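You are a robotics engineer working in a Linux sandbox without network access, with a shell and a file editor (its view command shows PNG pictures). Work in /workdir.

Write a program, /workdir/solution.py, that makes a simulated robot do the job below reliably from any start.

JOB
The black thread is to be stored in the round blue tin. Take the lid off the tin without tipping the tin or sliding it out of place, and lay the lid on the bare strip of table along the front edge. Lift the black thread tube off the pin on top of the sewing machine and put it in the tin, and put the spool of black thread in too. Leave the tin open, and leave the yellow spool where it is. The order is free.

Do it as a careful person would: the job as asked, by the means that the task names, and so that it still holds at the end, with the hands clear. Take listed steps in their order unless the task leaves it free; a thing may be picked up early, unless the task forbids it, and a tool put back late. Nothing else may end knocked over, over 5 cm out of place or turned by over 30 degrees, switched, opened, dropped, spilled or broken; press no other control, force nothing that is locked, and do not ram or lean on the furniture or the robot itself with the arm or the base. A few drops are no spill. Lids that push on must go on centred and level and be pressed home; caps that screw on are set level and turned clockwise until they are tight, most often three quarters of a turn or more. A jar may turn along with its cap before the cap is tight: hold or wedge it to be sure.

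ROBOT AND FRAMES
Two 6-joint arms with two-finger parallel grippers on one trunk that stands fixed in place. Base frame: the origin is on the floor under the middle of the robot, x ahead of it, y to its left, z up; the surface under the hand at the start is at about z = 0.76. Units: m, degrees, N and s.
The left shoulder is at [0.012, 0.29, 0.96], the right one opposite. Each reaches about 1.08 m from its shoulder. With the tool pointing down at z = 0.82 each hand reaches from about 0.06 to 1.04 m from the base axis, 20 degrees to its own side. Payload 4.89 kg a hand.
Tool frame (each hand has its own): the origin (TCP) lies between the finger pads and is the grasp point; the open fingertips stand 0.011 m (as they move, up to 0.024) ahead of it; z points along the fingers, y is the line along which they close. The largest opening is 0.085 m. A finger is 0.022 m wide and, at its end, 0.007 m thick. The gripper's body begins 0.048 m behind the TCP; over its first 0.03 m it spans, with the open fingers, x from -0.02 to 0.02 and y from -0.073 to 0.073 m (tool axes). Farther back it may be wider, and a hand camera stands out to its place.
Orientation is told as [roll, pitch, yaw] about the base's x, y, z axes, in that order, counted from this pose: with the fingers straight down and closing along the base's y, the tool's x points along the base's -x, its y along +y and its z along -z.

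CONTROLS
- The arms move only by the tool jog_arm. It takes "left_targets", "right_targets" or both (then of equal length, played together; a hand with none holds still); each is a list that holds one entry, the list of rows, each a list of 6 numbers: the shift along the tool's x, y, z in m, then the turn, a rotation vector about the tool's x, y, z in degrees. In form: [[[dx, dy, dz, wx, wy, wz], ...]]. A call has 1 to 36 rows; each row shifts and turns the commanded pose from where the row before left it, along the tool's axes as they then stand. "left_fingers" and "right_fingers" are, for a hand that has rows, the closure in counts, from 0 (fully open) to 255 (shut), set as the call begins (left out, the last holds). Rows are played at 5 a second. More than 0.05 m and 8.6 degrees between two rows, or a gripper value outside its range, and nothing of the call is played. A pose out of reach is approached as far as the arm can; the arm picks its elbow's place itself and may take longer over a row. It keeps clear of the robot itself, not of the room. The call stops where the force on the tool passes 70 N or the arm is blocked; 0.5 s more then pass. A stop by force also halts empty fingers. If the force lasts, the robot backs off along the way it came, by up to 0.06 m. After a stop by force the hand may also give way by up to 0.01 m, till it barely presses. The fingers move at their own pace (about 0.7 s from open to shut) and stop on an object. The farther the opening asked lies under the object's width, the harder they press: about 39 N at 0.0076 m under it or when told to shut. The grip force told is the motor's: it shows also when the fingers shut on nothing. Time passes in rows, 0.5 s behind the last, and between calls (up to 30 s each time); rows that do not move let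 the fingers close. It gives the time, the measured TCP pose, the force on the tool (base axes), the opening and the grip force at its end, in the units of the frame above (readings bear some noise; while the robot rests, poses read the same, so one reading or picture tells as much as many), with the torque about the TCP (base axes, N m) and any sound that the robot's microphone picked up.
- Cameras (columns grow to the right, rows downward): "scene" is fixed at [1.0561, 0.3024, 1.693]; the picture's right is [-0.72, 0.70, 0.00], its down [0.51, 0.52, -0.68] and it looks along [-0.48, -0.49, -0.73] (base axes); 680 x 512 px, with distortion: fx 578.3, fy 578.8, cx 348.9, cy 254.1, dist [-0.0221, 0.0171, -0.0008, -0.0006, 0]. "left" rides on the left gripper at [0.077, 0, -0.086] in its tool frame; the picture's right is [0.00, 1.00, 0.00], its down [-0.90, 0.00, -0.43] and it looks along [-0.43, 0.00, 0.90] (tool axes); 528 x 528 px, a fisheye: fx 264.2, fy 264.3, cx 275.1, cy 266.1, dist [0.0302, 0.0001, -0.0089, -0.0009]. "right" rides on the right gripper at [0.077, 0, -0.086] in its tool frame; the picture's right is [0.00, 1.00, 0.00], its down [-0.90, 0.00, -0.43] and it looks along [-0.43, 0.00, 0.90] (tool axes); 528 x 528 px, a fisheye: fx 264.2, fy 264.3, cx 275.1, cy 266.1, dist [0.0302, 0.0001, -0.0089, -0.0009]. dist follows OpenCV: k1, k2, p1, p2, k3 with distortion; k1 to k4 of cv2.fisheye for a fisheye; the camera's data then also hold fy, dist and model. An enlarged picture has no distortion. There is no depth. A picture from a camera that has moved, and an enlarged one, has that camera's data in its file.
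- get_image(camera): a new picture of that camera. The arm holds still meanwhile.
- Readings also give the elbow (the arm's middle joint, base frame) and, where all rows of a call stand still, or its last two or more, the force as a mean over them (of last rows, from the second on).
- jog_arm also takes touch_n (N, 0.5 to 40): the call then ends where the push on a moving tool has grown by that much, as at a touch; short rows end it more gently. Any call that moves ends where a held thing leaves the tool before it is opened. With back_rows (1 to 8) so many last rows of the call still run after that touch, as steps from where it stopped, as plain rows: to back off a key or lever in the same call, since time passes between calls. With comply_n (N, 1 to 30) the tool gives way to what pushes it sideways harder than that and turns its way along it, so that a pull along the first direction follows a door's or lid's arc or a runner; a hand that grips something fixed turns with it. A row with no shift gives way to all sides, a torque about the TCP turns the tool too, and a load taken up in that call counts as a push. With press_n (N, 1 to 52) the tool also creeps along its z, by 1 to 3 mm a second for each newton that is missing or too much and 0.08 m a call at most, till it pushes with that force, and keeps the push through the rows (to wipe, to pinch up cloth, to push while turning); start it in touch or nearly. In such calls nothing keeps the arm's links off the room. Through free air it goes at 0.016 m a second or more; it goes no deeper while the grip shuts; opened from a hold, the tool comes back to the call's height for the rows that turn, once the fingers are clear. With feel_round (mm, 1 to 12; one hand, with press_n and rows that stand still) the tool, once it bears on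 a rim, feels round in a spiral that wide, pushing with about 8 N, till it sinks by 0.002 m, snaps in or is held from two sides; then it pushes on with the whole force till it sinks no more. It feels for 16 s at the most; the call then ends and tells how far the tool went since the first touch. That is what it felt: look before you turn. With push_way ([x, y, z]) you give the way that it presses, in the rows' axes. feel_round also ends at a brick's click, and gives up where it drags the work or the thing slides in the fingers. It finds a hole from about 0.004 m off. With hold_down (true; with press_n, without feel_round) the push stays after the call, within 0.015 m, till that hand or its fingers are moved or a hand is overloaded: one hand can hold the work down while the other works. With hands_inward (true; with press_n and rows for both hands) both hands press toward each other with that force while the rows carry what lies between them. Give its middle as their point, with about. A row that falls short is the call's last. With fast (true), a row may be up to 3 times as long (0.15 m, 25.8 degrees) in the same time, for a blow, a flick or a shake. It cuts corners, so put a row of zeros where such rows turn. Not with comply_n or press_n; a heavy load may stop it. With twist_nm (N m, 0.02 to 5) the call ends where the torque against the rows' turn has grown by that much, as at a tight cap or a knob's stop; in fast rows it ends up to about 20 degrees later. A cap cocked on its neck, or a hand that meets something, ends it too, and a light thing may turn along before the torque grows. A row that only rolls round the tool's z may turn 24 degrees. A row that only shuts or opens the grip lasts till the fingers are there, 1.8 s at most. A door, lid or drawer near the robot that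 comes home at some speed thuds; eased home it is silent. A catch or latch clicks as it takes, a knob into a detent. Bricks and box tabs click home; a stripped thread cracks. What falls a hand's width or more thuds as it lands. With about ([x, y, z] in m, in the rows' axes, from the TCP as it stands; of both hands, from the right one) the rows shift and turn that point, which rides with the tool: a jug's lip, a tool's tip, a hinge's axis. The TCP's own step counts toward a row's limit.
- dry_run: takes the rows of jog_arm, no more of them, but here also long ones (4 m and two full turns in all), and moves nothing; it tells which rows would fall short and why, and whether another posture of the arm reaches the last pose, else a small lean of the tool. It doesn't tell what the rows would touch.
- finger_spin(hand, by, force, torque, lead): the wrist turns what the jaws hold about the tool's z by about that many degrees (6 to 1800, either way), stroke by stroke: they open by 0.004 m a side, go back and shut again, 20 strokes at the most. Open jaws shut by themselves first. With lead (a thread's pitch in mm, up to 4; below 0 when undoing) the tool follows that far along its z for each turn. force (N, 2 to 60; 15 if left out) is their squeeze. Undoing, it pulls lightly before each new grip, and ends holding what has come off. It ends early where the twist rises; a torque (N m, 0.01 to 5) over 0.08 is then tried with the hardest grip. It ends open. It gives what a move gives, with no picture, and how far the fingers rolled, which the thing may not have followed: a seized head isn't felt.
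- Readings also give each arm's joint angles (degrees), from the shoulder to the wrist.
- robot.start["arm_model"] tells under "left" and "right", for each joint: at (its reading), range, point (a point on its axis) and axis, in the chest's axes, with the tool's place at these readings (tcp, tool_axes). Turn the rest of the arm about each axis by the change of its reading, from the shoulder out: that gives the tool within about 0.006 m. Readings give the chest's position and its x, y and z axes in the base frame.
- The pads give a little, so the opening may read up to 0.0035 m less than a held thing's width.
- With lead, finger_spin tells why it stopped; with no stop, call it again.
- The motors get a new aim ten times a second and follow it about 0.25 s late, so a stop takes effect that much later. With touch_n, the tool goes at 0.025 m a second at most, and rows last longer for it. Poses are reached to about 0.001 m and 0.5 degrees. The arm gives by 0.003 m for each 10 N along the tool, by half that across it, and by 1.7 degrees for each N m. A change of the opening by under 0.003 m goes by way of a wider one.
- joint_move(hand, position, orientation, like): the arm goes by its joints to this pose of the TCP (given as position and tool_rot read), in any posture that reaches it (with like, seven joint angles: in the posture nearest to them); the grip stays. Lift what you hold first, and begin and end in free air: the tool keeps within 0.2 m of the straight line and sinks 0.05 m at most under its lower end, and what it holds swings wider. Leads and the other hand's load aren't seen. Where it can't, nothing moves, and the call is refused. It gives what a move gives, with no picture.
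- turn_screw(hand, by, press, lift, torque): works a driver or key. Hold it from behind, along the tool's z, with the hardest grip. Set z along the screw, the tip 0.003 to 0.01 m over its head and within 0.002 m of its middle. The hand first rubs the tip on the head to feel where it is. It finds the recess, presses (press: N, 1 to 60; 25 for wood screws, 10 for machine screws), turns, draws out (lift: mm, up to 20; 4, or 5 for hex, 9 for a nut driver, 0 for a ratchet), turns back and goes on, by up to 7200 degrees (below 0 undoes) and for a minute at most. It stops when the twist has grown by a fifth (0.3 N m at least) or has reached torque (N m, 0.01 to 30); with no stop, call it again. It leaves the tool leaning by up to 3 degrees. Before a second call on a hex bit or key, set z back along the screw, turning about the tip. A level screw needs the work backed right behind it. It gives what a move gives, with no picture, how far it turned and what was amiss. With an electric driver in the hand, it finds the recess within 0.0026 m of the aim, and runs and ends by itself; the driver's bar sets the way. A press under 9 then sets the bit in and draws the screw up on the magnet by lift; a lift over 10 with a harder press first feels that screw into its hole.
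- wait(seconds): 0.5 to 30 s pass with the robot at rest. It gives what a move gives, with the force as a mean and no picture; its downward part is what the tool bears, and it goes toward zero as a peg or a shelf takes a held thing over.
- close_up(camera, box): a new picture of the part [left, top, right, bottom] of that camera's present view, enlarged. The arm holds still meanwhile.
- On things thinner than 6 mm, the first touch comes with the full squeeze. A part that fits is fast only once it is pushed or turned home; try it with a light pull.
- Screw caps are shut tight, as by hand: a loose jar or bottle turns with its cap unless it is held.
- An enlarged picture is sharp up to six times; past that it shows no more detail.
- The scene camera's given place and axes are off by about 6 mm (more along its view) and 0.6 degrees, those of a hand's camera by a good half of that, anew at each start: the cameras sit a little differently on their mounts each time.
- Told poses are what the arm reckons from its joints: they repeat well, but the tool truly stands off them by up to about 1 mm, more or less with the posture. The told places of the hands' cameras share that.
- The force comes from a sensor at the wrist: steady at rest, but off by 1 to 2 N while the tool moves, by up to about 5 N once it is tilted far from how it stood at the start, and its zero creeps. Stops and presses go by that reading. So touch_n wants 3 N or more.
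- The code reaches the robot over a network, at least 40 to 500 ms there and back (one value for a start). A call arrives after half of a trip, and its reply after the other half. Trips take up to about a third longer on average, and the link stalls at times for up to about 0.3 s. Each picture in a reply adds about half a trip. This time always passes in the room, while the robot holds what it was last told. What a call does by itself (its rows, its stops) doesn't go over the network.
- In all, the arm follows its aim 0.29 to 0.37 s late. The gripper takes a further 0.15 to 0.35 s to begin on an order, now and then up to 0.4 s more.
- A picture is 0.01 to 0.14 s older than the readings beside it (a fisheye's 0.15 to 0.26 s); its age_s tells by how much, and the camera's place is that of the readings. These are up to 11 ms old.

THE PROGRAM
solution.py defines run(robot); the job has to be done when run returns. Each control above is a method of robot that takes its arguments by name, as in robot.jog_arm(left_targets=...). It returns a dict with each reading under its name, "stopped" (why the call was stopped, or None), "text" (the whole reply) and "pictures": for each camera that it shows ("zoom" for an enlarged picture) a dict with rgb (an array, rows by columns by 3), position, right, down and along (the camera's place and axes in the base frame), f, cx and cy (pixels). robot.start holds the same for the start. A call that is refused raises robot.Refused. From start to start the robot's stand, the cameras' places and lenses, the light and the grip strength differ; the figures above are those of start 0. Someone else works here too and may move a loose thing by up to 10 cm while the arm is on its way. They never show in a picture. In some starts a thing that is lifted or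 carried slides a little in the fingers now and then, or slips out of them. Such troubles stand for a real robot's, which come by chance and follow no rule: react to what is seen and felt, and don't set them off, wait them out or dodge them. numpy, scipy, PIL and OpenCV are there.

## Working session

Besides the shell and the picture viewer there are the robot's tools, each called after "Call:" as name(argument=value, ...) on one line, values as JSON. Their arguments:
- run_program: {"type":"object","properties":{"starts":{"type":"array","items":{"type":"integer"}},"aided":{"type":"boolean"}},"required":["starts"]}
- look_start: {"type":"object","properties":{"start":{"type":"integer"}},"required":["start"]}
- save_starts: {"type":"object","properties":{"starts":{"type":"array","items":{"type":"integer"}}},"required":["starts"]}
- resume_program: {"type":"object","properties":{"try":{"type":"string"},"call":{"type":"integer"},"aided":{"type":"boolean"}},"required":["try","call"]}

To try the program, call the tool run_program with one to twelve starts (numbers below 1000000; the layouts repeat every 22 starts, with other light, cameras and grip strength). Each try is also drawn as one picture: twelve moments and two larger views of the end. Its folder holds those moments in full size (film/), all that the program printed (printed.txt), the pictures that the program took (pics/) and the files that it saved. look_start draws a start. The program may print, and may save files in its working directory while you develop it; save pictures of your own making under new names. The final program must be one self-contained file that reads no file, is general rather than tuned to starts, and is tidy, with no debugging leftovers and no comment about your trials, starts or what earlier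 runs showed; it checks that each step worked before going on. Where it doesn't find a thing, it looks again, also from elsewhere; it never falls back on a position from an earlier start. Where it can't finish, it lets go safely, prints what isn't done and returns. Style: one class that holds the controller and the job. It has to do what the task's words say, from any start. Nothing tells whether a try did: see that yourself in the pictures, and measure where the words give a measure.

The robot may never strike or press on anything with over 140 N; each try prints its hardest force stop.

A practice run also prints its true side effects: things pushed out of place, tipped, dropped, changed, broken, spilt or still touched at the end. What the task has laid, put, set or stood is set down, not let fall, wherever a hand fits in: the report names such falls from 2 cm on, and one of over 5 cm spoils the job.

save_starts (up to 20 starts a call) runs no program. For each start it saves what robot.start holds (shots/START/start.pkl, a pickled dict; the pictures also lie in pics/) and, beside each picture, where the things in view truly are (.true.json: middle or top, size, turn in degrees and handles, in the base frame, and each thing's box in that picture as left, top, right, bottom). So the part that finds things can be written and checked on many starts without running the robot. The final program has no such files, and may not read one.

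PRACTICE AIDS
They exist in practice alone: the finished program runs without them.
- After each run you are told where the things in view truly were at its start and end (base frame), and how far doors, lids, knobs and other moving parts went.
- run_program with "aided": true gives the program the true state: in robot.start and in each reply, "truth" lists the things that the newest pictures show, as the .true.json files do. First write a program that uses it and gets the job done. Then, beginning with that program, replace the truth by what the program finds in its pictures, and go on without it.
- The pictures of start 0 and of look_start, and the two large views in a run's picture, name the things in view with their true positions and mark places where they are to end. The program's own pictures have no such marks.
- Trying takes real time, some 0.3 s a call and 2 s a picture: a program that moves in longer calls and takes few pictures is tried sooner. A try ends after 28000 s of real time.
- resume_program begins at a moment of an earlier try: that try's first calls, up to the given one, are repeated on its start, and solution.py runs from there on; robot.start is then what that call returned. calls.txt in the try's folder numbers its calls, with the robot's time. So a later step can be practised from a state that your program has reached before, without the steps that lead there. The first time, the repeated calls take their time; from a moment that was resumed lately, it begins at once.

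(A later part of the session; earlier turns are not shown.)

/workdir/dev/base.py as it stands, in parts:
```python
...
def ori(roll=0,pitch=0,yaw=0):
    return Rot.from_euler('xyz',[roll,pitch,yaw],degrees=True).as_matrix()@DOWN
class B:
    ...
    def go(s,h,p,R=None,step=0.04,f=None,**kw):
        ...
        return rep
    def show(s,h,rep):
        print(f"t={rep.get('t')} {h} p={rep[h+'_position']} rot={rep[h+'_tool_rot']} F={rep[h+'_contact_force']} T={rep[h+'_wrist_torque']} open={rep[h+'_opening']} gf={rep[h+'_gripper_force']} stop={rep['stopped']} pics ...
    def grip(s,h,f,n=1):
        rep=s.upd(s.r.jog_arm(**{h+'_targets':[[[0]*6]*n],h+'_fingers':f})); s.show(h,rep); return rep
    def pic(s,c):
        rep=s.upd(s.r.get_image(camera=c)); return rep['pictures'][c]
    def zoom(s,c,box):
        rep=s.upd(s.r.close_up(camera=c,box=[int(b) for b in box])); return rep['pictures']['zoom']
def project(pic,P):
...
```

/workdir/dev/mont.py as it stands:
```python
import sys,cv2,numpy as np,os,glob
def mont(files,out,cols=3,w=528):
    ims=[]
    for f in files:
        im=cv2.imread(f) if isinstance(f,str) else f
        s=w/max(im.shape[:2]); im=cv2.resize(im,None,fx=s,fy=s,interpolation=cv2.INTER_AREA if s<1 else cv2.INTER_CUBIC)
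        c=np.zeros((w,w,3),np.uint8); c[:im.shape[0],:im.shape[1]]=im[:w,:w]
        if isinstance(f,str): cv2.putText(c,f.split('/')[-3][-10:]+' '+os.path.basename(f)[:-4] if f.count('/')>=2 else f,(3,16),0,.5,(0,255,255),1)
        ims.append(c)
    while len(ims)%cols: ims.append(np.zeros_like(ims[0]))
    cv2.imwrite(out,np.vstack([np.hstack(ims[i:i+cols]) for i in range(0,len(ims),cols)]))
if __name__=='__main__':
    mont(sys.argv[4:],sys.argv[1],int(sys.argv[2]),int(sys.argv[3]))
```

View /workdir/v/a.png

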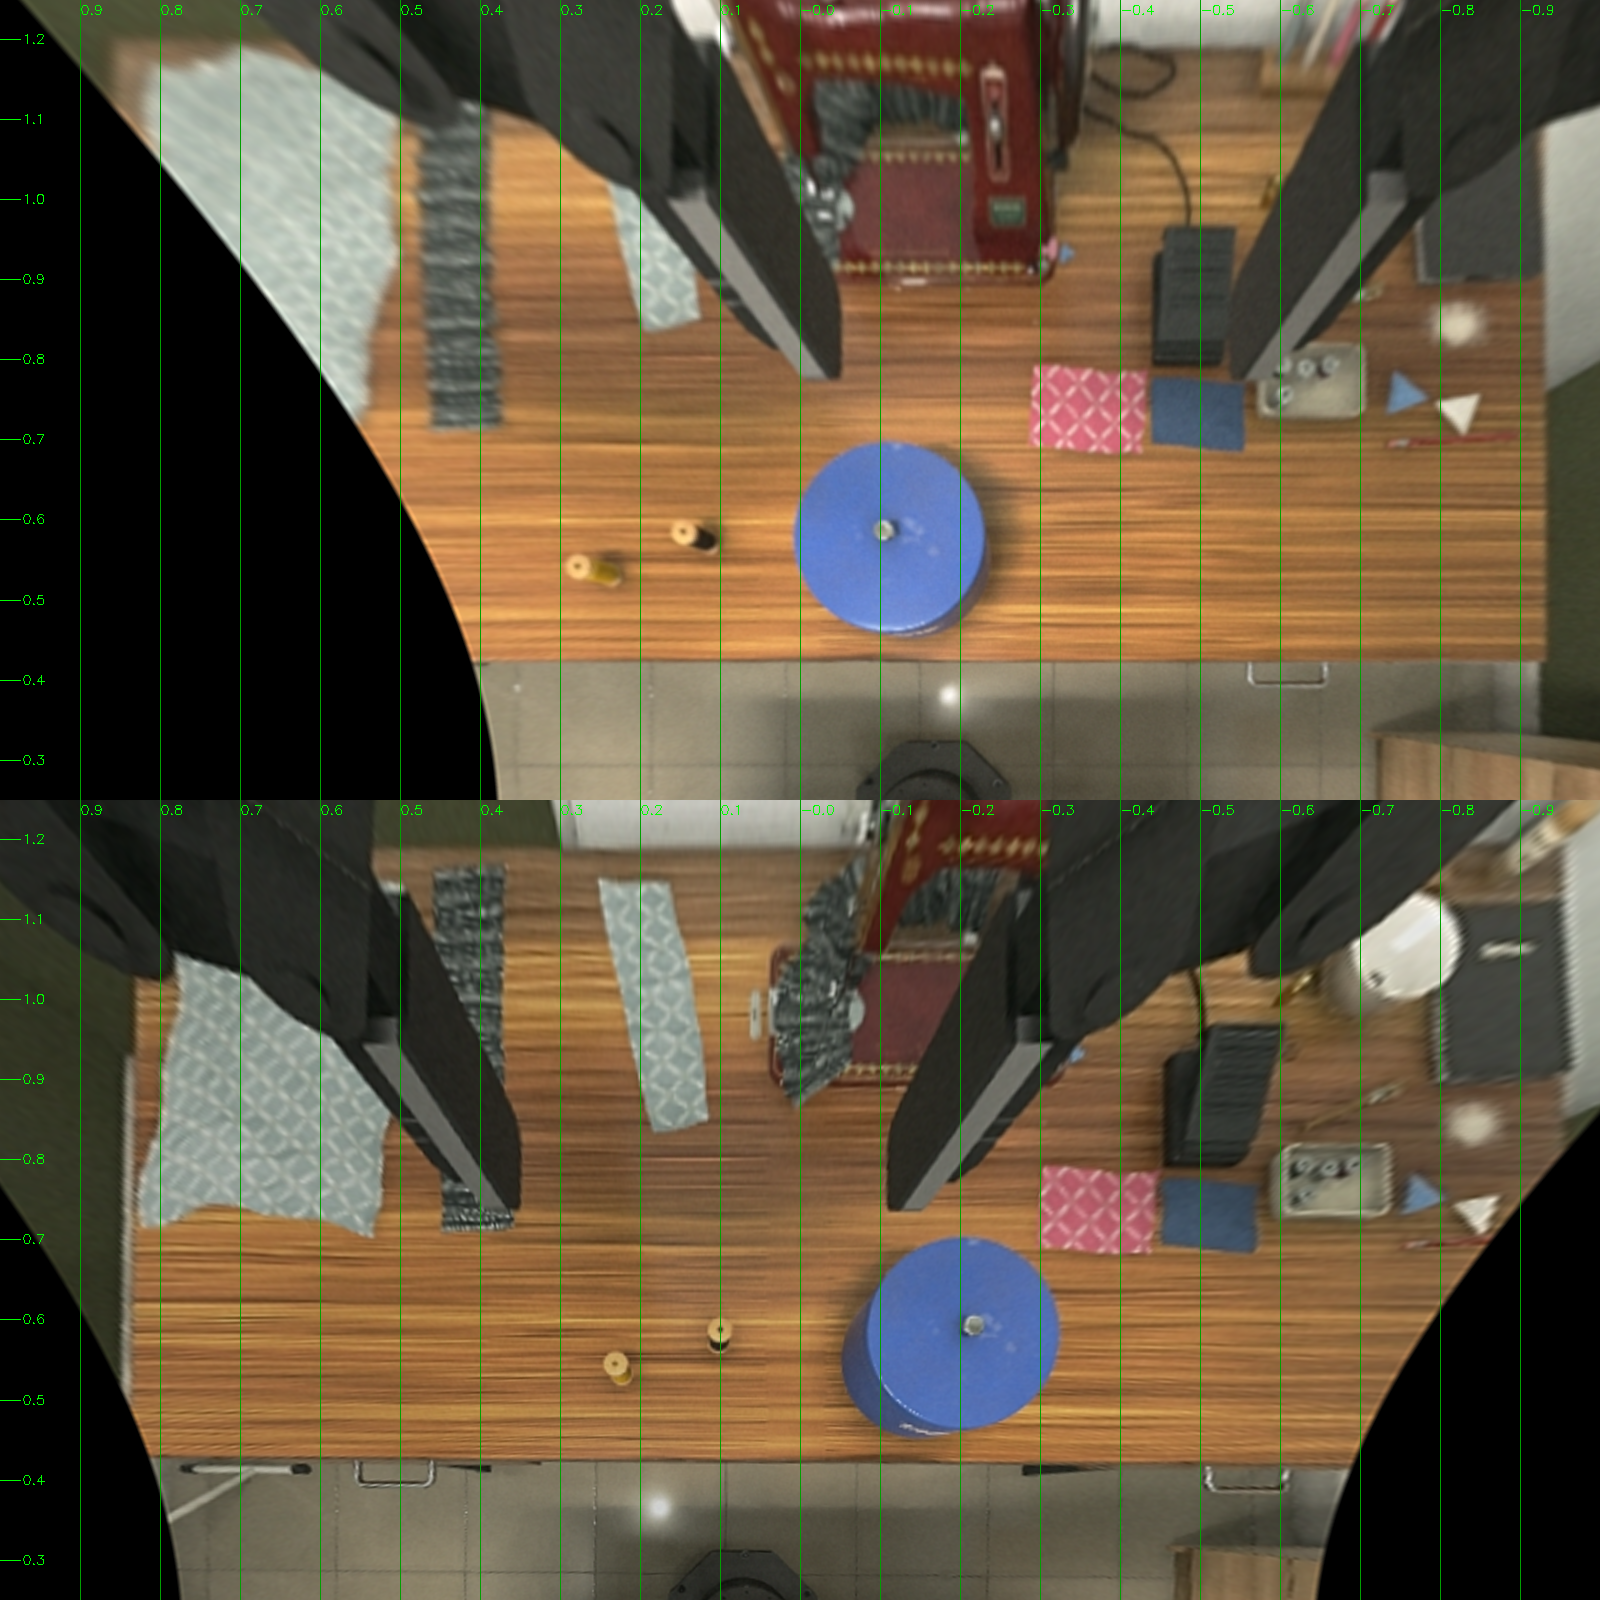

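```bash
cd /workdir; cat > dev/e2.py <<'E'
def run(robot):
    b=B(robot)
    def truth(rep=None):
        tr=b.st['truth']
        print('   TRUTH',[(t['name'],t['centre'],t.get('tilt')) for t in tr if t['name'] in('lid','trimmings tin','thread tube','thread spool')])
        return tr
    def get(name):
        return np.array(sorted([t['centre'] for t in b.st['truth'] if t['name']==name],key=lambda c:c[1])[0])
    truth()
    tin=get('trimmings tin'); tube=get('thread tube'); spool=get('thread spool')
    def zoomat(c,P,half):
        p=b.pic(c); u=project(p,P)[0]
        z=b.zoom(c,[u[0]-half,u[1]-half,u[0]+half,u[1]+half])
    H='right'
    b.go('left',[0.45,0.3,1.1],ori())
    b.go(H,[tin[0]+0.03,tin[1],1.0],ori()); b.pic(H); truth(); tin=get('trimmings tin')
    b.go(H,[tin[0],tin[1],0.92],ori(),f=110); b.pic(H); truth(); tin=get('trimmings tin')
    b.go(H,[tin[0],tin[1],0.8755],ori(),step=0.02)
    b.grip(H,255)
    rep=b.go(H,[tin[0],tin[1],0.905],ori(),step=0.003); print(rep['text'][-60:])
    b.pic(H); truth()
    b.go(H,[tin[0],tin[1]-0.26,0.905],ori(),step=0.03); b.pic(H); truth()
    b.go(H,[tin[0],tin[1]-0.26,0.815],ori(),step=0.03)
    b.go(H,[tin[0],tin[1]-0.26,0.795],ori(),step=0.003,touch_n=4); truth()
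    b.grip(H,110); truth()
    b.go(H,[tin[0],tin[1]-0.26,0.95],ori()); b.pic(H); truth()
    b.go(H,[tin[0]+0.05,tin[1],1.0],ori(),f=0); zoomat(H,tin,130); truth(); tin=get('trimmings tin')
    # tube
    R=ori(0,-75,0); z=R[:,2]
    b.go(H,tube+[-0.2,0,0.08],R); zoomat(H,tube,50); truth()
    g=tube+[0,0,0.008]-z*0.006
    b.go(H,g-z*0.07,R,f=120); zoomat(H,tube,70); truth()
    b.go(H,g,R,step=0.02); b.pic(H); b.pic('scene')
    b.grip(H,255); b.pic(H)
    b.go(H,g+[0,0,0.03],R,step=0.01); b.pic(H); truth()
    b.go(H,g+[0,0,0.07],R,step=0.01); zoomat(H,tube,90); truth()
    b.go(H,g+[-0.15,0,0.07],R); b.pic(H); truth()
    b.go(H,[tin[0]+0.03,tin[1]-0.02,0.92],ori()); b.pic(H); truth(); tin=get('trimmings tin')
    b.go(H,[tin[0]+0.03,tin[1]-0.02,0.82],ori(),step=0.03); b.pic(H)
    b.go(H,[tin[0]+0.03,tin[1]-0.02,0.77],ori(),step=0.004,touch_n=4); b.pic(H); truth()
    b.grip(H,150); b.pic(H); truth()
    b.go(H,[tin[0]+0.03,tin[1]-0.02,0.95],ori()); b.pic(H); truth()
    # spool
    b.go(H,[spool[0]+0.0,spool[1],0.93],ori(),f=0); zoomat(H,spool,50); truth(); spool=get('thread spool')
    b.go(H,[spool[0]+0.0,spool[1],0.85],ori(),f=60); zoomat(H,spool,60); truth(); spool=get('thread spool')
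    b.go(H,[spool[0],spool[1],0.792],ori(),step=0.02); b.pic(H)
    b.grip(H,255); b.pic(H)
    b.go(H,[spool[0],spool[1],0.90],ori(),step=0.02); b.pic(H); truth()
    b.go(H,[tin[0]+0.0,tin[1]+0.03,0.90],ori(),step=0.03); b.pic(H); truth()
    b.go(H,[tin[0]+0.0,tin[1]+0.03,0.82],ori(),step=0.03)
    b.go(H,[tin[0]+0.0,tin[1]+0.03,0.78],ori(),step=0.004,touch_n=4); b.pic(H); truth()
    b.grip(H,130); b.pic(H); truth()
    b.go(H,[tin[0]+0.0,tin[1]+0.03,0.95],ori())
    b.go(H,[tin[0]+0.06,tin[1],1.0],ori(),f=0); zoomat(H,tin,130); truth()
E
cat dev/base.py dev/e2.py > solution.py
```

```text
(no output)
```

Call:
run_program(starts=[0], aided=true)

```text
start 0: the program ran to its end; ended at 70 s after 70 calls; force stops 0; side effects: none; picture: runs/004_start0/film.png
truly, at the start (base frame, m): trimmings tin middle [0.555, -0.14, 0.802], turned -90.0 degrees; thread tube middle [0.989, -0.118, 0.965], turned -90.0 degrees; thread spool middle [0.575, 0.11, 0.781], turned -90.0 degrees; lid middle [0.555, -0.14, 0.848], turned -90.0 degrees; thread spool middle [0.535, 0.23, 0.781], turned -90.0 degrees
truly, at the end (base frame, m): trimmings tin middle [0.555, -0.14, 0.802], turned -90.0 degrees; thread tube middle [0.58, -0.163, 0.77], turned -90.0 degrees; thread spool middle [0.555, -0.11, 0.785], turned -96.0 degrees; thread spool middle [0.535, 0.23, 0.781], turned -90.0 degrees; pink cloth scrap middle [0.742, -0.358, 0.761], its own corners [[0.688, -0.425, 0.76], [0.79, -0.432, 0.765], [0.797, -0.292, 0.761], [0.697, -0.285, 0.761]], 100% lying open; lid middle [0.555, -0.399, 0.777], turned -88.0 degrees; stitch length lever middle [0.945, -0.253, 0.878], slid to 0.008 (shut 0.0, open 0.045); thread take-up lever middle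 [0.988, -0.021, 0.94], slid to -0.0002 (shut -0.008, open 0.02); foot pressure knob middle [1.0, -0.037, 0.967], turned to 0.0 degrees (shut 0.0, open 300.0); thread tension dial middle [0.988, -0.02, 0.904], turned to 120.0 degrees (shut 0.0, open 240.0); needle bar middle [0.987, -0.036, 0.847], slid to -0.0002 (shut -0.002, open 0.032); hand wheel middle [0.988, -0.327, 0.91], turned to 0.0 degrees (shut 0.0, open 360.0); needle threader middle [0.938, -0.311, 0.765], turned 97.0 degrees; bobbin winder latch middle [1.037, -0.25, 0.938], slid to 0.0 (shut 0.0, open 0.008); winder spindle middle [1.037, -0.259, 0.942], turned to 0.0 degrees (shut 0.0, open 360.0); needle threader middle [0.936, -0.332, 0.761], turned -90.0 degrees
truly, parts that move: stitch length lever slides from 0 (shut) to 45 (open) mm: 8 at the start, 8 to 8 on the way, 8 at the end; thread take-up lever slides from -8 (shut) to 20 (open) mm: -0.2 at the start, -0.2 to -0.2 on the way, -0.2 at the end; foot pressure knob turns from 0 (shut) to 300 (open) degrees: 0 at the start, 0 to 0 on the way, 0 at the end; thread tension dial turns from 0 (shut) to 240 (open) degrees: 120 at the start, 120 to 120 on the way, 120 at the end; needle bar slides from -2 (shut) to 32 (open) mm: -0.2 at the start, -0.2 to -0.2 on the way, -0.2 at the end; motor pedal turns from 0 (shut) to 12 (open) degrees: -0 at the start, -0 to -0 on the way, -0 at the end; thread drawer slides from 0 (shut) to 290 (open) mm: 0 at the start, 0 to 0 on the way, 0 at the end; hand wheel turns from 0 (shut) to 360 (open) degrees: 0 at the start, 0 to 0 on the way, 0 at the end
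spool', [0.535, 0.23, 0.781], 0)]
t=54.4 right p=[0.5752, 0.1099, 0.7924] rot=[-0.1, -0.1, 0.1] F=[0.1, 0.1, 0.6] T=[0.0, 0.0, 0.03] open=0.0648 gf=0.1 stop=None pics=[]
t=56.2 right p=[0.5753, 0.1098, 0.7926] rot=[-0.1, -0.1, 0.1] F=[0.2, -0.3, 0.6] T=[0.03, 0.04, 0.01] open=0.0272 gf=38.9 stop=None pics=[]
t=58.2 right p=[0.5751, 0.1097, 0.9001] rot=[-0.1, -0.1, 0.1] F=[0.1, 0.3, -0.3] T=[-0.05, 0.02, 0.0] open=0.0272 gf=38.3 stop=None pics=[]
   TRUTH [('trimmings tin', [0.555, -0.14, 0.802], 0), ('thread tube', [0.58, -0.163, 0.77], 90), ('thread spool', [0.575, 0.11, 0.889], 0), ('thread spool', [0.535, 0.23, 0.781], 0)]
t=60.6 right p=[0.5545, -0.1102, 0.8988] rot=[0.1, 0.3, -0.4] F=[0.2, 0.5, 0.0] T=[-0.07, 0.04, 0.01] open=0.0272 gf=38.7 stop=None pics=[]
   TRUTH [('trimmings tin', [0.555, -0.14, 0.802], 0), ('thread tube', [0.58, -0.163, 0.77], 90), ('thread spool', [0.554, -0.11, 0.889], 0), ('lid', [0.555, -0.399, 0.777], 0), ('thread spool', [0.535, 0.23, 0.781], 0)]
t=62.0 right p=[0.5547, -0.1101, 0.8206] rot=[0.1, -0.3, 0.1] F=[0.1, -0.1, 0.7] T=[0.0, 0.0, 0.01] open=0.0272 gf=38.6 stop=None pics=[]
t=64.4 right p=[0.5548, -0.11, 0.7955] rot=[0.1, -0.2, 0.1] F=[0.3, 0.8, 0.7] T=[-0.09, 0.01, 0.02] open=0.0276 gf=38.5 stop=stopped in row 9 (right hand): the force on the tool changed by as much as was asked; the commanded pose now lies on the row's line, as far along as the tool got pics=[]
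   TRUTH [('trimmings tin', [0.555, -0.14, 0.802], 0), ('thread tube', [0.58, -0.163, 0.77], 90), ('thread spool', [0.555, -0.11, 0.786], 0), ('lid', [0.555, -0.399, 0.777], 0), ('thread spool', [0.535, 0.23, 0.781], 0)]
t=66.0 right p=[0.5548, -0.11, 0.7956] rot=[0.1, -0.2, 0.1] F=[0.0, 0.5, 0.3] T=[-0.07, -0.01, 0.01] open=0.042 gf=0.1 stop=None pics=[]
   TRUTH [('trimmings tin', [0.555, -0.14, 0.802], 0), ('thread tube', [0.58, -0.163, 0.77], 90), ('thread spool', [0.555, -0.11, 0.785], 0), ('lid', [0.555, -0.399, 0.777], 0), ('thread spool', [0.535, 0.23, 0.781], 0)]
t=67.6 right p=[0.5558, -0.1094, 0.9498] rot=[-0.3, 0.1, 0.1] F=[0.5, -0.2, 0.0] T=[0.04, 0.07, 0.0] open=0.042 gf=0.1 stop=None pics=[]
t=69.5 right p=[0.6153, -0.14, 0.9999] rot=[0.1, 0.3, 0.0] F=[0.1, 0.0, 0.4] T=[-0.01, 0.02, 0.0] open=0.0853 gf=0.0 stop=None pics=[]
   TRUTH [('trimmings tin', [0.555, -0.14, 0.802], 0), ('thread tube', [0.58, -0.163, 0.77], 90), ('thread spool', [0.555, -0.11, 0.785], 0), ('thread spool', [0.535, 0.23, 0.781], 0), ('lid', [0.555, -0.399, 0.777], 0)]
```

```bash
cd /workdir; R=runs/004_start0; sed "s/('thread spool', \[0.535, 0.23, 0.781\], 0)//; s/trimmings //g; s/thread //g; s/pics=\[\]//" $R/printed.txt | cut -c1-260 | head -64; ls $R/pics/*.png | tr '\n' ' ' | sed "s#$R/pics/##g"
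```

```text
   TRUTH [('tin', [0.555, -0.14, 0.802], 0), ('tube', [0.989, -0.118, 0.965], 0), ('spool', [0.575, 0.11, 0.781], 0), ('lid', [0.555, -0.14, 0.848], 0), ]
t=1.7 left p=[0.4495, 0.3001, 1.0995] rot=[-0.3, 0.0, 0.0] F=[0.0, -0.4, -0.4] T=[0.08, -0.01, 0.0] open=0.0853 gf=0.0 stop=None 
t=4.0 right p=[0.5849, -0.1397, 1.0] rot=[-0.1, 0.1, 0.0] F=[-0.1, 0.0, 0.4] T=[0.0, -0.03, 0.02] open=0.0853 gf=0.1 stop=None 
   TRUTH [('tin', [0.555, -0.14, 0.802], 0), ('tube', [0.989, -0.118, 0.965], 0), ('spool', [0.575, 0.11, 0.781], 0), ('lid', [0.555, -0.14, 0.848], 0), ]
t=5.4 right p=[0.5545, -0.1401, 0.92] rot=[0.0, 0.0, 0.0] F=[0.3, 0.8, 0.0] T=[-0.11, 0.03, 0.01] open=0.0484 gf=0.1 stop=None 
   TRUTH [('tin', [0.555, -0.14, 0.802], 0), ('tube', [0.989, -0.118, 0.965], 0), ('spool', [0.575, 0.11, 0.781], 0), ('lid', [0.555, -0.14, 0.848], 0), ]
t=6.8 right p=[0.5557, -0.1401, 0.8756] rot=[0.0, 0.0, 0.0] F=[0.1, 0.5, 0.4] T=[-0.07, 0.02, -0.01] open=0.0484 gf=0.2 stop=None 
t=8.8 right p=[0.5558, -0.1401, 0.8751] rot=[0.0, 0.0, 0.0] F=[0.2, 0.0, 0.1] T=[-0.01, 0.04, -0.01] open=0.0211 gf=38.9 stop=None 
t=11.5 right p=[0.555, -0.1399, 0.9053] rot=[0.0, 0.0, 0.0] F=[-0.4, 0.5, -1.2] T=[-0.08, -0.05, -0.01] open=0.0211 gf=38.5 stop=None 
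st axes: [[1.0, 0.0, 0.0], [0.0, 1.0, 0.0], [0.0, 0.0, 1.0]]
   TRUTH [('tin', [0.555, -0.14, 0.802], 0), ('tube', [0.989, -0.118, 0.965], 0), ('spool', [0.575, 0.11, 0.781], 0), ('lid', [0.554, -0.14, 0.878], 0), ]
t=14.1 right p=[0.5544, -0.4008, 0.9055] rot=[0.0, 0.0, 0.0] F=[0.2, 0.3, -0.9] T=[-0.05, 0.04, 0.0] open=0.0211 gf=38.7 stop=None 
   TRUTH [('tin', [0.555, -0.14, 0.802], 0), ('tube', [0.989, -0.118, 0.965], 0), ('spool', [0.575, 0.11, 0.781], 0), ('lid', [0.554, -0.4, 0.873], 6), ]
t=15.8 right p=[0.5551, -0.3994, 0.8155] rot=[-0.4, -0.1, 0.0] F=[-0.3, 1.2, 1.2] T=[-0.22, 0.03, -0.02] open=0.0211 gf=38.9 stop=None 
t=17.3 right p=[0.556, -0.3992, 0.8081] rot=[-0.1, -0.1, -0.1] F=[-0.3, 1.1, 1.0] T=[-0.25, -0.03, 0.0] open=0.0211 gf=38.7 stop=stopped in row 5 (right hand): the force on the tool changed by as much as was asked; the commanded pose now lies on the row's line
   TRUTH [('tin', [0.555, -0.14, 0.802], 0), ('tube', [0.989, -0.118, 0.965], 0), ('spool', [0.575, 0.11, 0.781], 0), ('lid', [0.555, -0.399, 0.777], 0), ]
t=18.8 right p=[0.5559, -0.3993, 0.8082] rot=[0.4, 0.0, -0.1] F=[-0.3, 0.1, 0.2] T=[-0.01, -0.03, 0.01] open=0.0489 gf=0.0 stop=None 
   TRUTH [('tin', [0.555, -0.14, 0.802], 0), ('tube', [0.989, -0.118, 0.965], 0), ('spool', [0.575, 0.11, 0.781], 0), ('lid', [0.555, -0.399, 0.777], 0), ]
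t=20.3 right p=[0.5546, -0.4001, 0.9501] rot=[-0.1, 0.0, -0.1] F=[0.1, 0.2, -0.2] T=[-0.03, 0.0, 0.0] open=0.0489 gf=0.1 stop=None 
   TRUTH [('tin', [0.555, -0.14, 0.802], 0), ('tube', [0.989, -0.118, 0.965], 0), ('spool', [0.575, 0.11, 0.781], 0), ('lid', [0.555, -0.399, 0.777], 0), ]
t=23.3 right p=[0.6048, -0.1399, 1.0001] rot=[0.0, 0.0, -0.1] F=[-0.2, 0.5, 0.2] T=[-0.07, -0.03, 0.01] open=0.0853 gf=0.1 stop=None 
   TRUTH [('tin', [0.555, -0.14, 0.802], 0), ('tube', [0.989, -0.118, 0.965], 0), ('spool', [0.575, 0.11, 0.781], 0), , ('lid', [0.555, -0.399, 0.777], 0)]
t=26.3 right p=[0.789, -0.1175, 1.0461] rot=[0.4, -74.9, -0.1] F=[-0.3, 2.0, -1.9] T=[0.07, -0.4, -0.35] open=0.0853 gf=0.0 stop=None 
   TRUTH [('tin', [0.555, -0.14, 0.802], 0), ('tube', [0.989, -0.118, 0.965], 0), ('spool', [0.575, 0.11, 0.781], 0), ]
t=28.1 right p=[0.9146, -0.118, 0.9926] rot=[-1.2, -75.0, 1.2] F=[-0.9, 2.5, -1.2] T=[0.06, -0.31, -0.41] open=0.0452 gf=0.1 stop=None 
   TRUTH [('tin', [0.555, -0.14, 0.802], 0), ('tube', [0.989, -0.118, 0.965], 0), ('spool', [0.575, 0.11, 0.781], 0)]
t=30.7 right p=[0.9837, -0.1174, 0.9741] rot=[0.1, -75.4, -0.1] F=[-0.6, 2.4, -1.6] T=[0.05, -0.35, -0.39] open=0.0452 gf=0.1 stop=None 
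t=33.1 right p=[0.9837, -0.1173, 0.9739] rot=[0.6, -75.2, -0.6] F=[-0.6, 2.2, -1.4] T=[0.07, -0.3, -0.38] open=0.012 gf=38.4 stop=None 
t=34.7 right p=[0.9833, -0.1183, 1.0044] rot=[0.6, -75.1, -0.6] F=[-0.4, 2.2, -1.7] T=[0.06, -0.35, -0.37] open=0.012 gf=38.7 stop=None 
   TRUTH [('tin', [0.555, -0.14, 0.802], 0), ('tube', [0.989, -0.118, 0.996], 0), ('spool', [0.575, 0.11, 0.781], 0), ]
t=36.6 right p=[0.9832, -0.1184, 1.0454] rot=[-0.7, -74.9, 0.7] F=[-0.7, 2.1, -1.7] T=[0.06, -0.34, -0.36] open=0.012 gf=38.4 stop=None 
   TRUTH [('tin', [0.555, -0.14, 0.802], 0), ('tube', [0.989, -0.118, 1.036], 1), ('spool', [0.575, 0.11, 0.781], 0), ]
t=38.6 right p=[0.8326, -0.1174, 1.0443] rot=[-0.7, -74.9, 0.7] F=[0.0, 2.0, -1.6] T=[0.09, -0.29, -0.37] open=0.012 gf=38.6 stop=None 
   TRUTH [('tin', [0.555, -0.14, 0.802], 0), ('tube', [0.838, -0.117, 1.036], 0), ('spool', [0.575, 0.11, 0.781], 0), ]
t=41.5 right p=[0.5844, -0.1593, 0.9203] rot=[0.3, 0.0, -0.3] F=[0.3, -0.1, 0.3] T=[0.0, 0.05, -0.01] open=0.012 gf=38.8 stop=None 
   TRUTH [('tin', [0.555, -0.14, 0.802], 0), ('tube', [0.578, -0.159, 0.912], 75), ('spool', [0.575, 0.11, 0.781], 0), ('lid', [0.555, -0.399, 0.777], 0), ]
t=43.1 right p=[0.5862, -0.1597, 0.8196] rot=[0.1, -0.1, 0.2] F=[-0.1, 0.3, 0.4] T=[-0.04, 0.01, 0.0] open=0.012 gf=38.9 stop=None 
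t=45.9 right p=[0.5857, -0.1602, 0.7884] rot=[0.1, -0.1, 0.2] F=[0.2, 0.0, 0.8] T=[0.01, 0.02, 0.02] open=0.012 gf=38.8 stop=stopped in row 10 (right hand): the force on the tool changed by as much as was asked; the commanded pose now lies on the row's line, a
   TRUTH [('tin', [0.555, -0.14, 0.802], 0), ('tube', [0.579, -0.16, 0.78], 75), ('spool', [0.575, 0.11, 0.781], 0), ('lid', [0.555, -0.399, 0.777], 0), ]
t=47.3 right p=[0.5856, -0.1602, 0.7883] rot=[0.1, -0.1, 0.2] F=[-0.2, 0.0, 0.4] T=[-0.01, -0.03, 0.02] open=0.0349 gf=0.1 stop=None 
   TRUTH [('tin', [0.555, -0.14, 0.802], 0), ('tube', [0.58, -0.163, 0.77], 90), ('spool', [0.575, 0.11, 0.781], 0), ('lid', [0.555, -0.399, 0.777], 0), ]
t=49.1 right p=[0.5851, -0.1595, 0.9496] rot=[-0.2, 0.1, -0.3] F=[0.3, 0.2, -0.7] T=[-0.04, 0.05, 0.0] open=0.0349 gf=0.1 stop=None 
   TRUTH [('tin', [0.555, -0.14, 0.802], 0), ('tube', [0.58, -0.163, 0.77], 90), ('spool', [0.575, 0.11, 0.781], 0), ('lid', [0.555, -0.399, 0.777], 0), ]
t=51.3 right p=[0.5742, 0.1112, 0.9302] rot=[-0.3, -0.1, 0.1] F=[0.4, 0.0, 0.3] T=[0.0, 0.04, 0.02] open=0.0848 gf=0.1 stop=None 
   TRUTH [('tin', [0.555, -0.14, 0.802], 0), ('tube', [0.58, -0.163, 0.77], 90), ('spool', [0.575, 0.11, 0.781], 0), ]
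t=52.8 right p=[0.575, 0.1096, 0.8497] rot=[0.3, 0.2, 0.1] F=[0.0, 0.1, 0.4] T=[-0.02, 0.01, 0.02] open=0.0648 gf=0.0 stop=None 
   TRUTH [('tin', [0.555, -0.14, 0.802], 0), ('tube', [0.58, -0.163, 0.77], 90), ('spool', [0.575, 0.11, 0.781], 0), ]
t=54.4 right p=[0.5752, 0.1099, 0.7924] rot=[-0.1, -0.1, 0.1] F=[0.1, 0.1, 0.6] T=[0.0, 0.0, 0.03] open=0.0648 gf=0.1 stop=None 
t=56.2 right p=[0.5753, 0.1098, 0.7926] rot=[-0.1, -0.1, 0.1] F=[0.2, -0.3, 0.6] T=[0.03, 0.04, 0.01] open=0.0272 gf=38.9 stop=None 
t=58.2 right p=[0.5751, 0.1097, 0.9001] rot=[-0.1, -0.1, 0.1] F=[0.1, 0.3, -0.3] T=[-0.05, 0.02, 0.0] open=0.0272 gf=38.3 stop=None 
   TRUTH [('tin', [0.555, -0.14, 0.802], 0), ('tube', [0.58, -0.163, 0.77], 90), ('spool', [0.575, 0.11, 0.889], 0), ]
t=60.6 right p=[0.5545, -0.1102, 0.8988] rot=[0.1, 0.3, -0.4] F=[0.2, 0.5, 0.0] T=[-0.07, 0.04, 0.01] open=0.0272 gf=38.7 stop=None 
   TRUTH [('tin', [0.555, -0.14, 0.802], 0), ('tube', [0.58, -0.163, 0.77], 90), ('spool', [0.554, -0.11, 0.889], 0), ('lid', [0.555, -0.399, 0.777], 0), ]
t=62.0 right p=[0.5547, -0.1101, 0.8206] rot=[0.1, -0.3, 0.1] F=[0.1, -0.1, 0.7] T=[0.0, 0.0, 0.01] open=0.0272 gf=38.6 stop=None 
t=64.4 right p=[0.5548, -0.11, 0.7955] rot=[0.1, -0.2, 0.1] F=[0.3, 0.8, 0.7] T=[-0.09, 0.01, 0.02] open=0.0276 gf=38.5 stop=stopped in row 9 (right hand): the force on the tool changed by as much as was asked; the commanded pose now lies on the row's line, as
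   TRUTH [('tin', [0.555, -0.14, 0.802], 0), ('tube', [0.58, -0.163, 0.77], 90), ('spool', [0.555, -0.11, 0.786], 0), ('lid', [0.555, -0.399, 0.777], 0), ]
t=66.0 right p=[0.5548, -0.11, 0.7956] rot=[0.1, -0.2, 0.1] F=[0.0, 0.5, 0.3] T=[-0.07, -0.01, 0.01] open=0.042 gf=0.1 stop=None 
   TRUTH [('tin', [0.555, -0.14, 0.802], 0), ('tube', [0.58, -0.163, 0.77], 90), ('spool', [0.555, -0.11, 0.785], 0), ('lid', [0.555, -0.399, 0.777], 0), ]
t=67.6 right p=[0.5558, -0.1094, 0.9498] rot=[-0.3, 0.1, 0.1] F=[0.5, -0.2, 0.0] T=[0.04, 0.07, 0.0] open=0.042 gf=0.1 stop=None 
t=69.5 right p=[0.6153, -0.14, 0.9999] rot=[0.1, 0.3, 0.0] F=[0.1, 0.0, 0.4] T=[-0.01, 0.02, 0.0] open=0.0853 gf=0.0 stop=None 
   TRUTH [('tin', [0.555, -0.14, 0.802], 0), ('tube', [0.58, -0.163, 0.77], 90), ('spool', [0.555, -0.11, 0.785], 0), , ('lid', [0.555, -0.399, 0.777], 0)]
000_left.png 000_right.png 000_scene.png 003_right.png 006_right.png 011_right.png 013_right.png 019_right.png 022_right.png 023_zoom.png 025_right.png 026_zoom.png 028_right.png 029_zoom.png 032_right.png 033_scene.png 035_right.png 037_right.png 040_right.png 041_zoom.png 043_right.png 045_right.png 048_right.png 050_right.png 052_right.png 055_right.png 057_right.png 058_zoom.png 060_right.png 061_zoom.png 064_right.png 066_right.png 068_right.png 071_right.png 074_right.png 077_right.png 080_right.png 081_zoom.png 
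```

```bash
cd /workdir; P=runs/004_start0/pics; python dev/mont.py v/a.png 4 440 $P/{011_right,013_right,019_right,022_right,026_zoom,028_right,032_right,033_scene,040_right,045_right,050_right,055_right,058_zoom,061_zoom,068_right,081_zoom}.png
```

```text
(no output)
```

View /workdir/v/a.png

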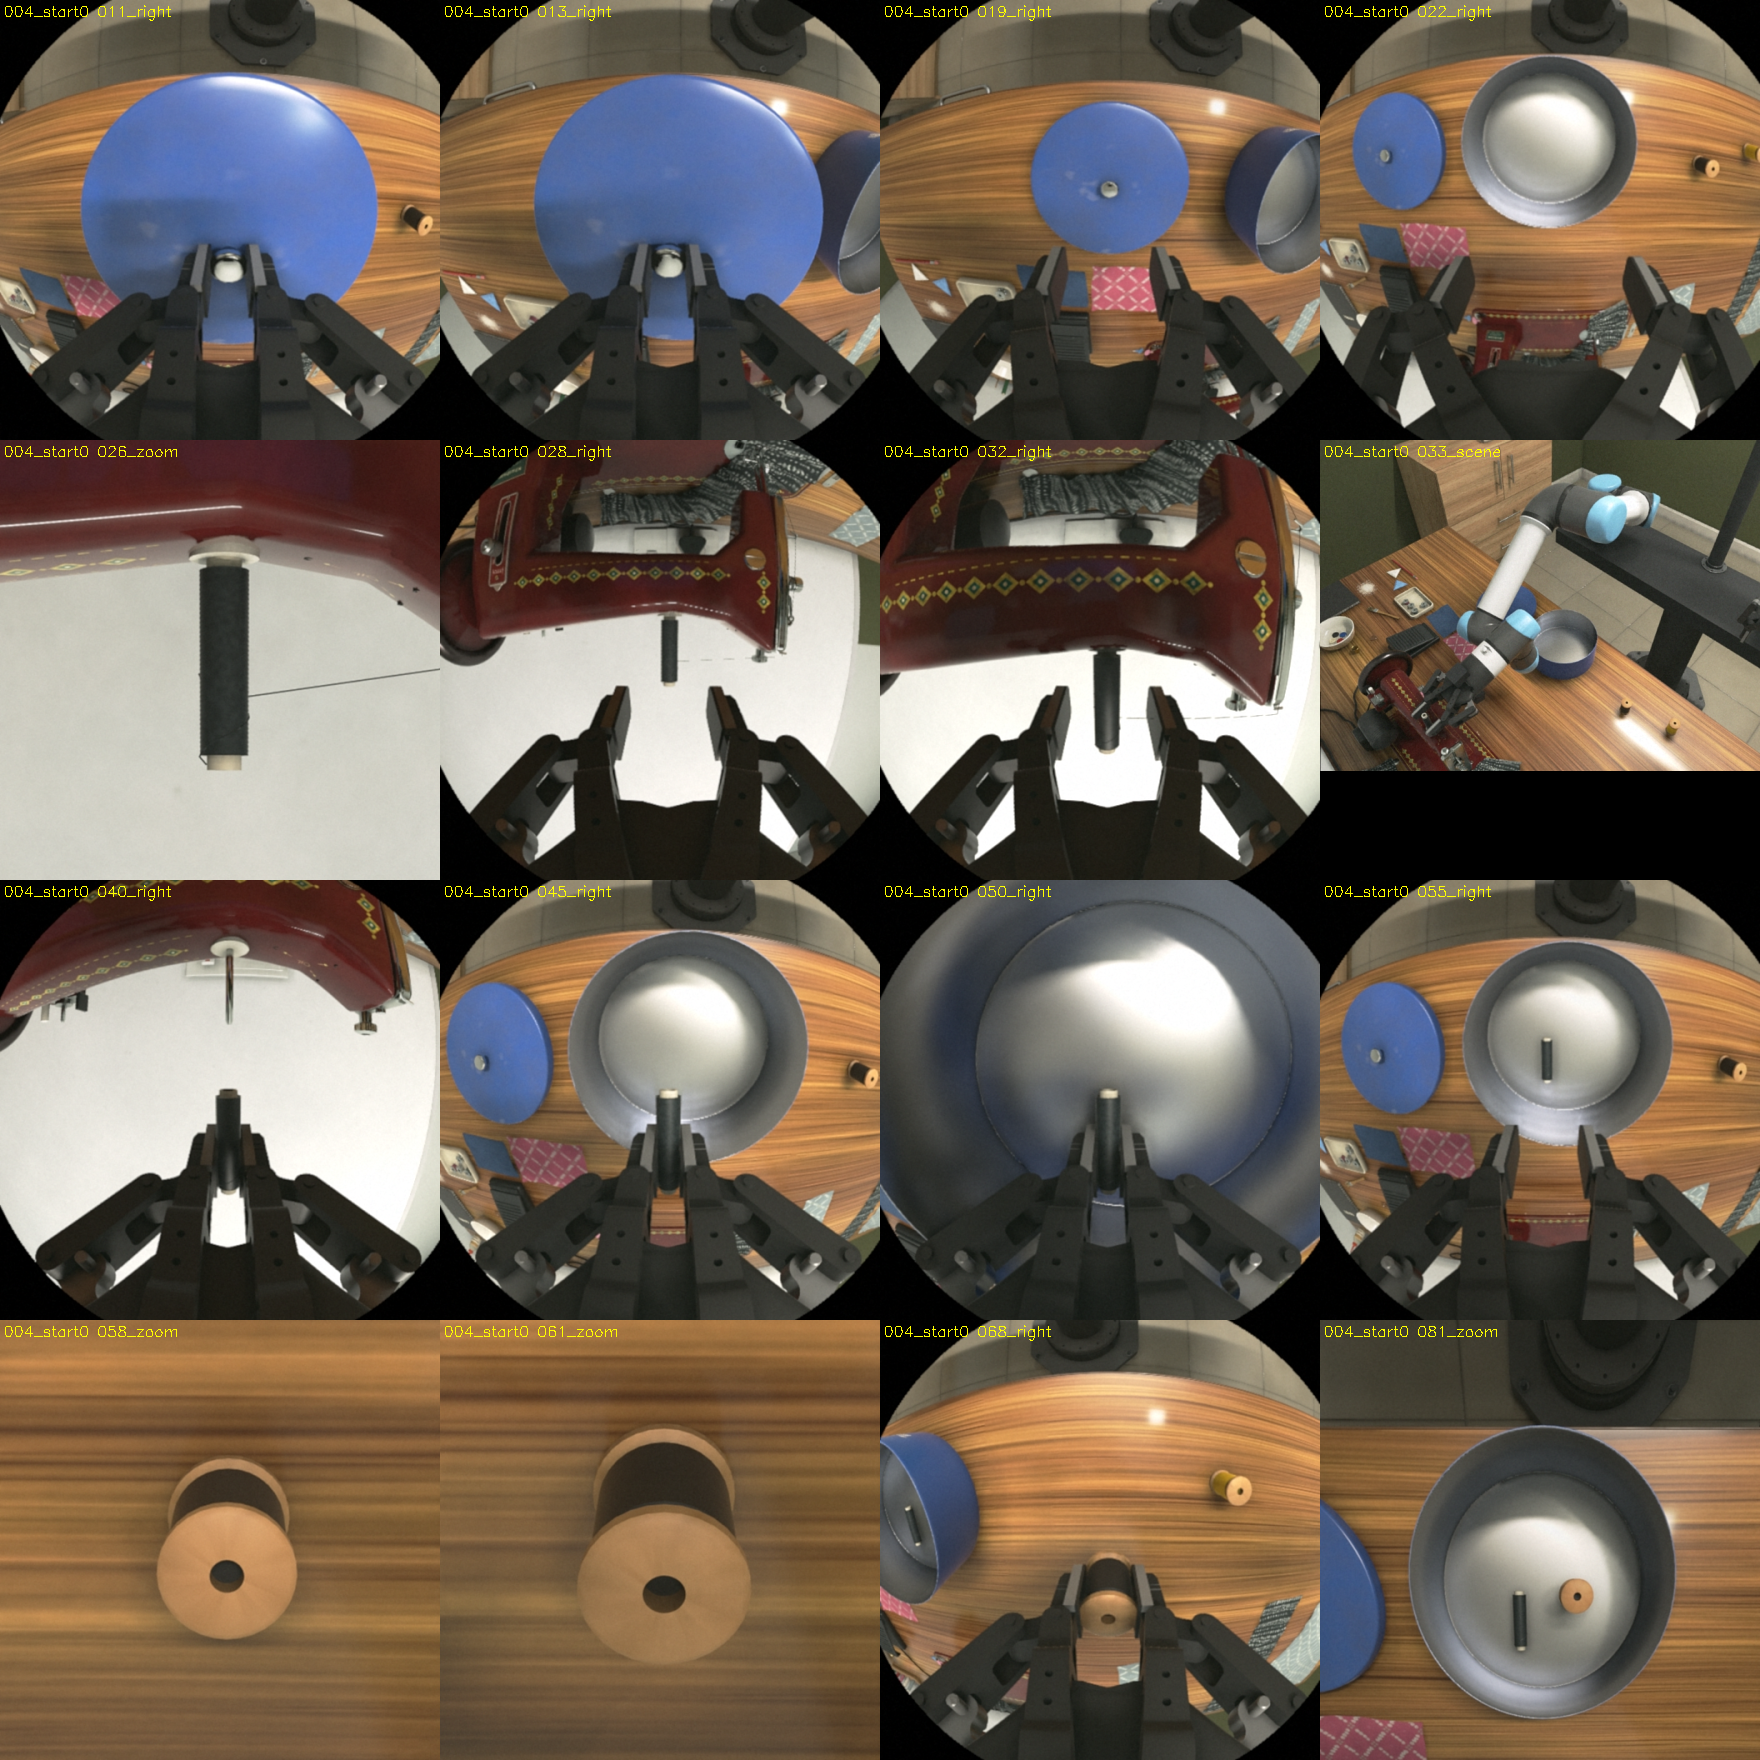

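```bash
cd /workdir; cat > dev/quiet.py <<'E'
import builtins
_log=open('log.txt','w')
def print(*a,**k):
    builtins.print(*a,file=_log,flush=True)
E
sed -i 's/def show(s,h,rep):/def show(s,h,rep):\n        if "heard" in rep["text"]: print("   HEARD",rep["text"].split("heard")[1][:80])/' dev/base.py
cat dev/quiet.py dev/base.py dev/e2.py > solution.py
```

```text
(no output)
```

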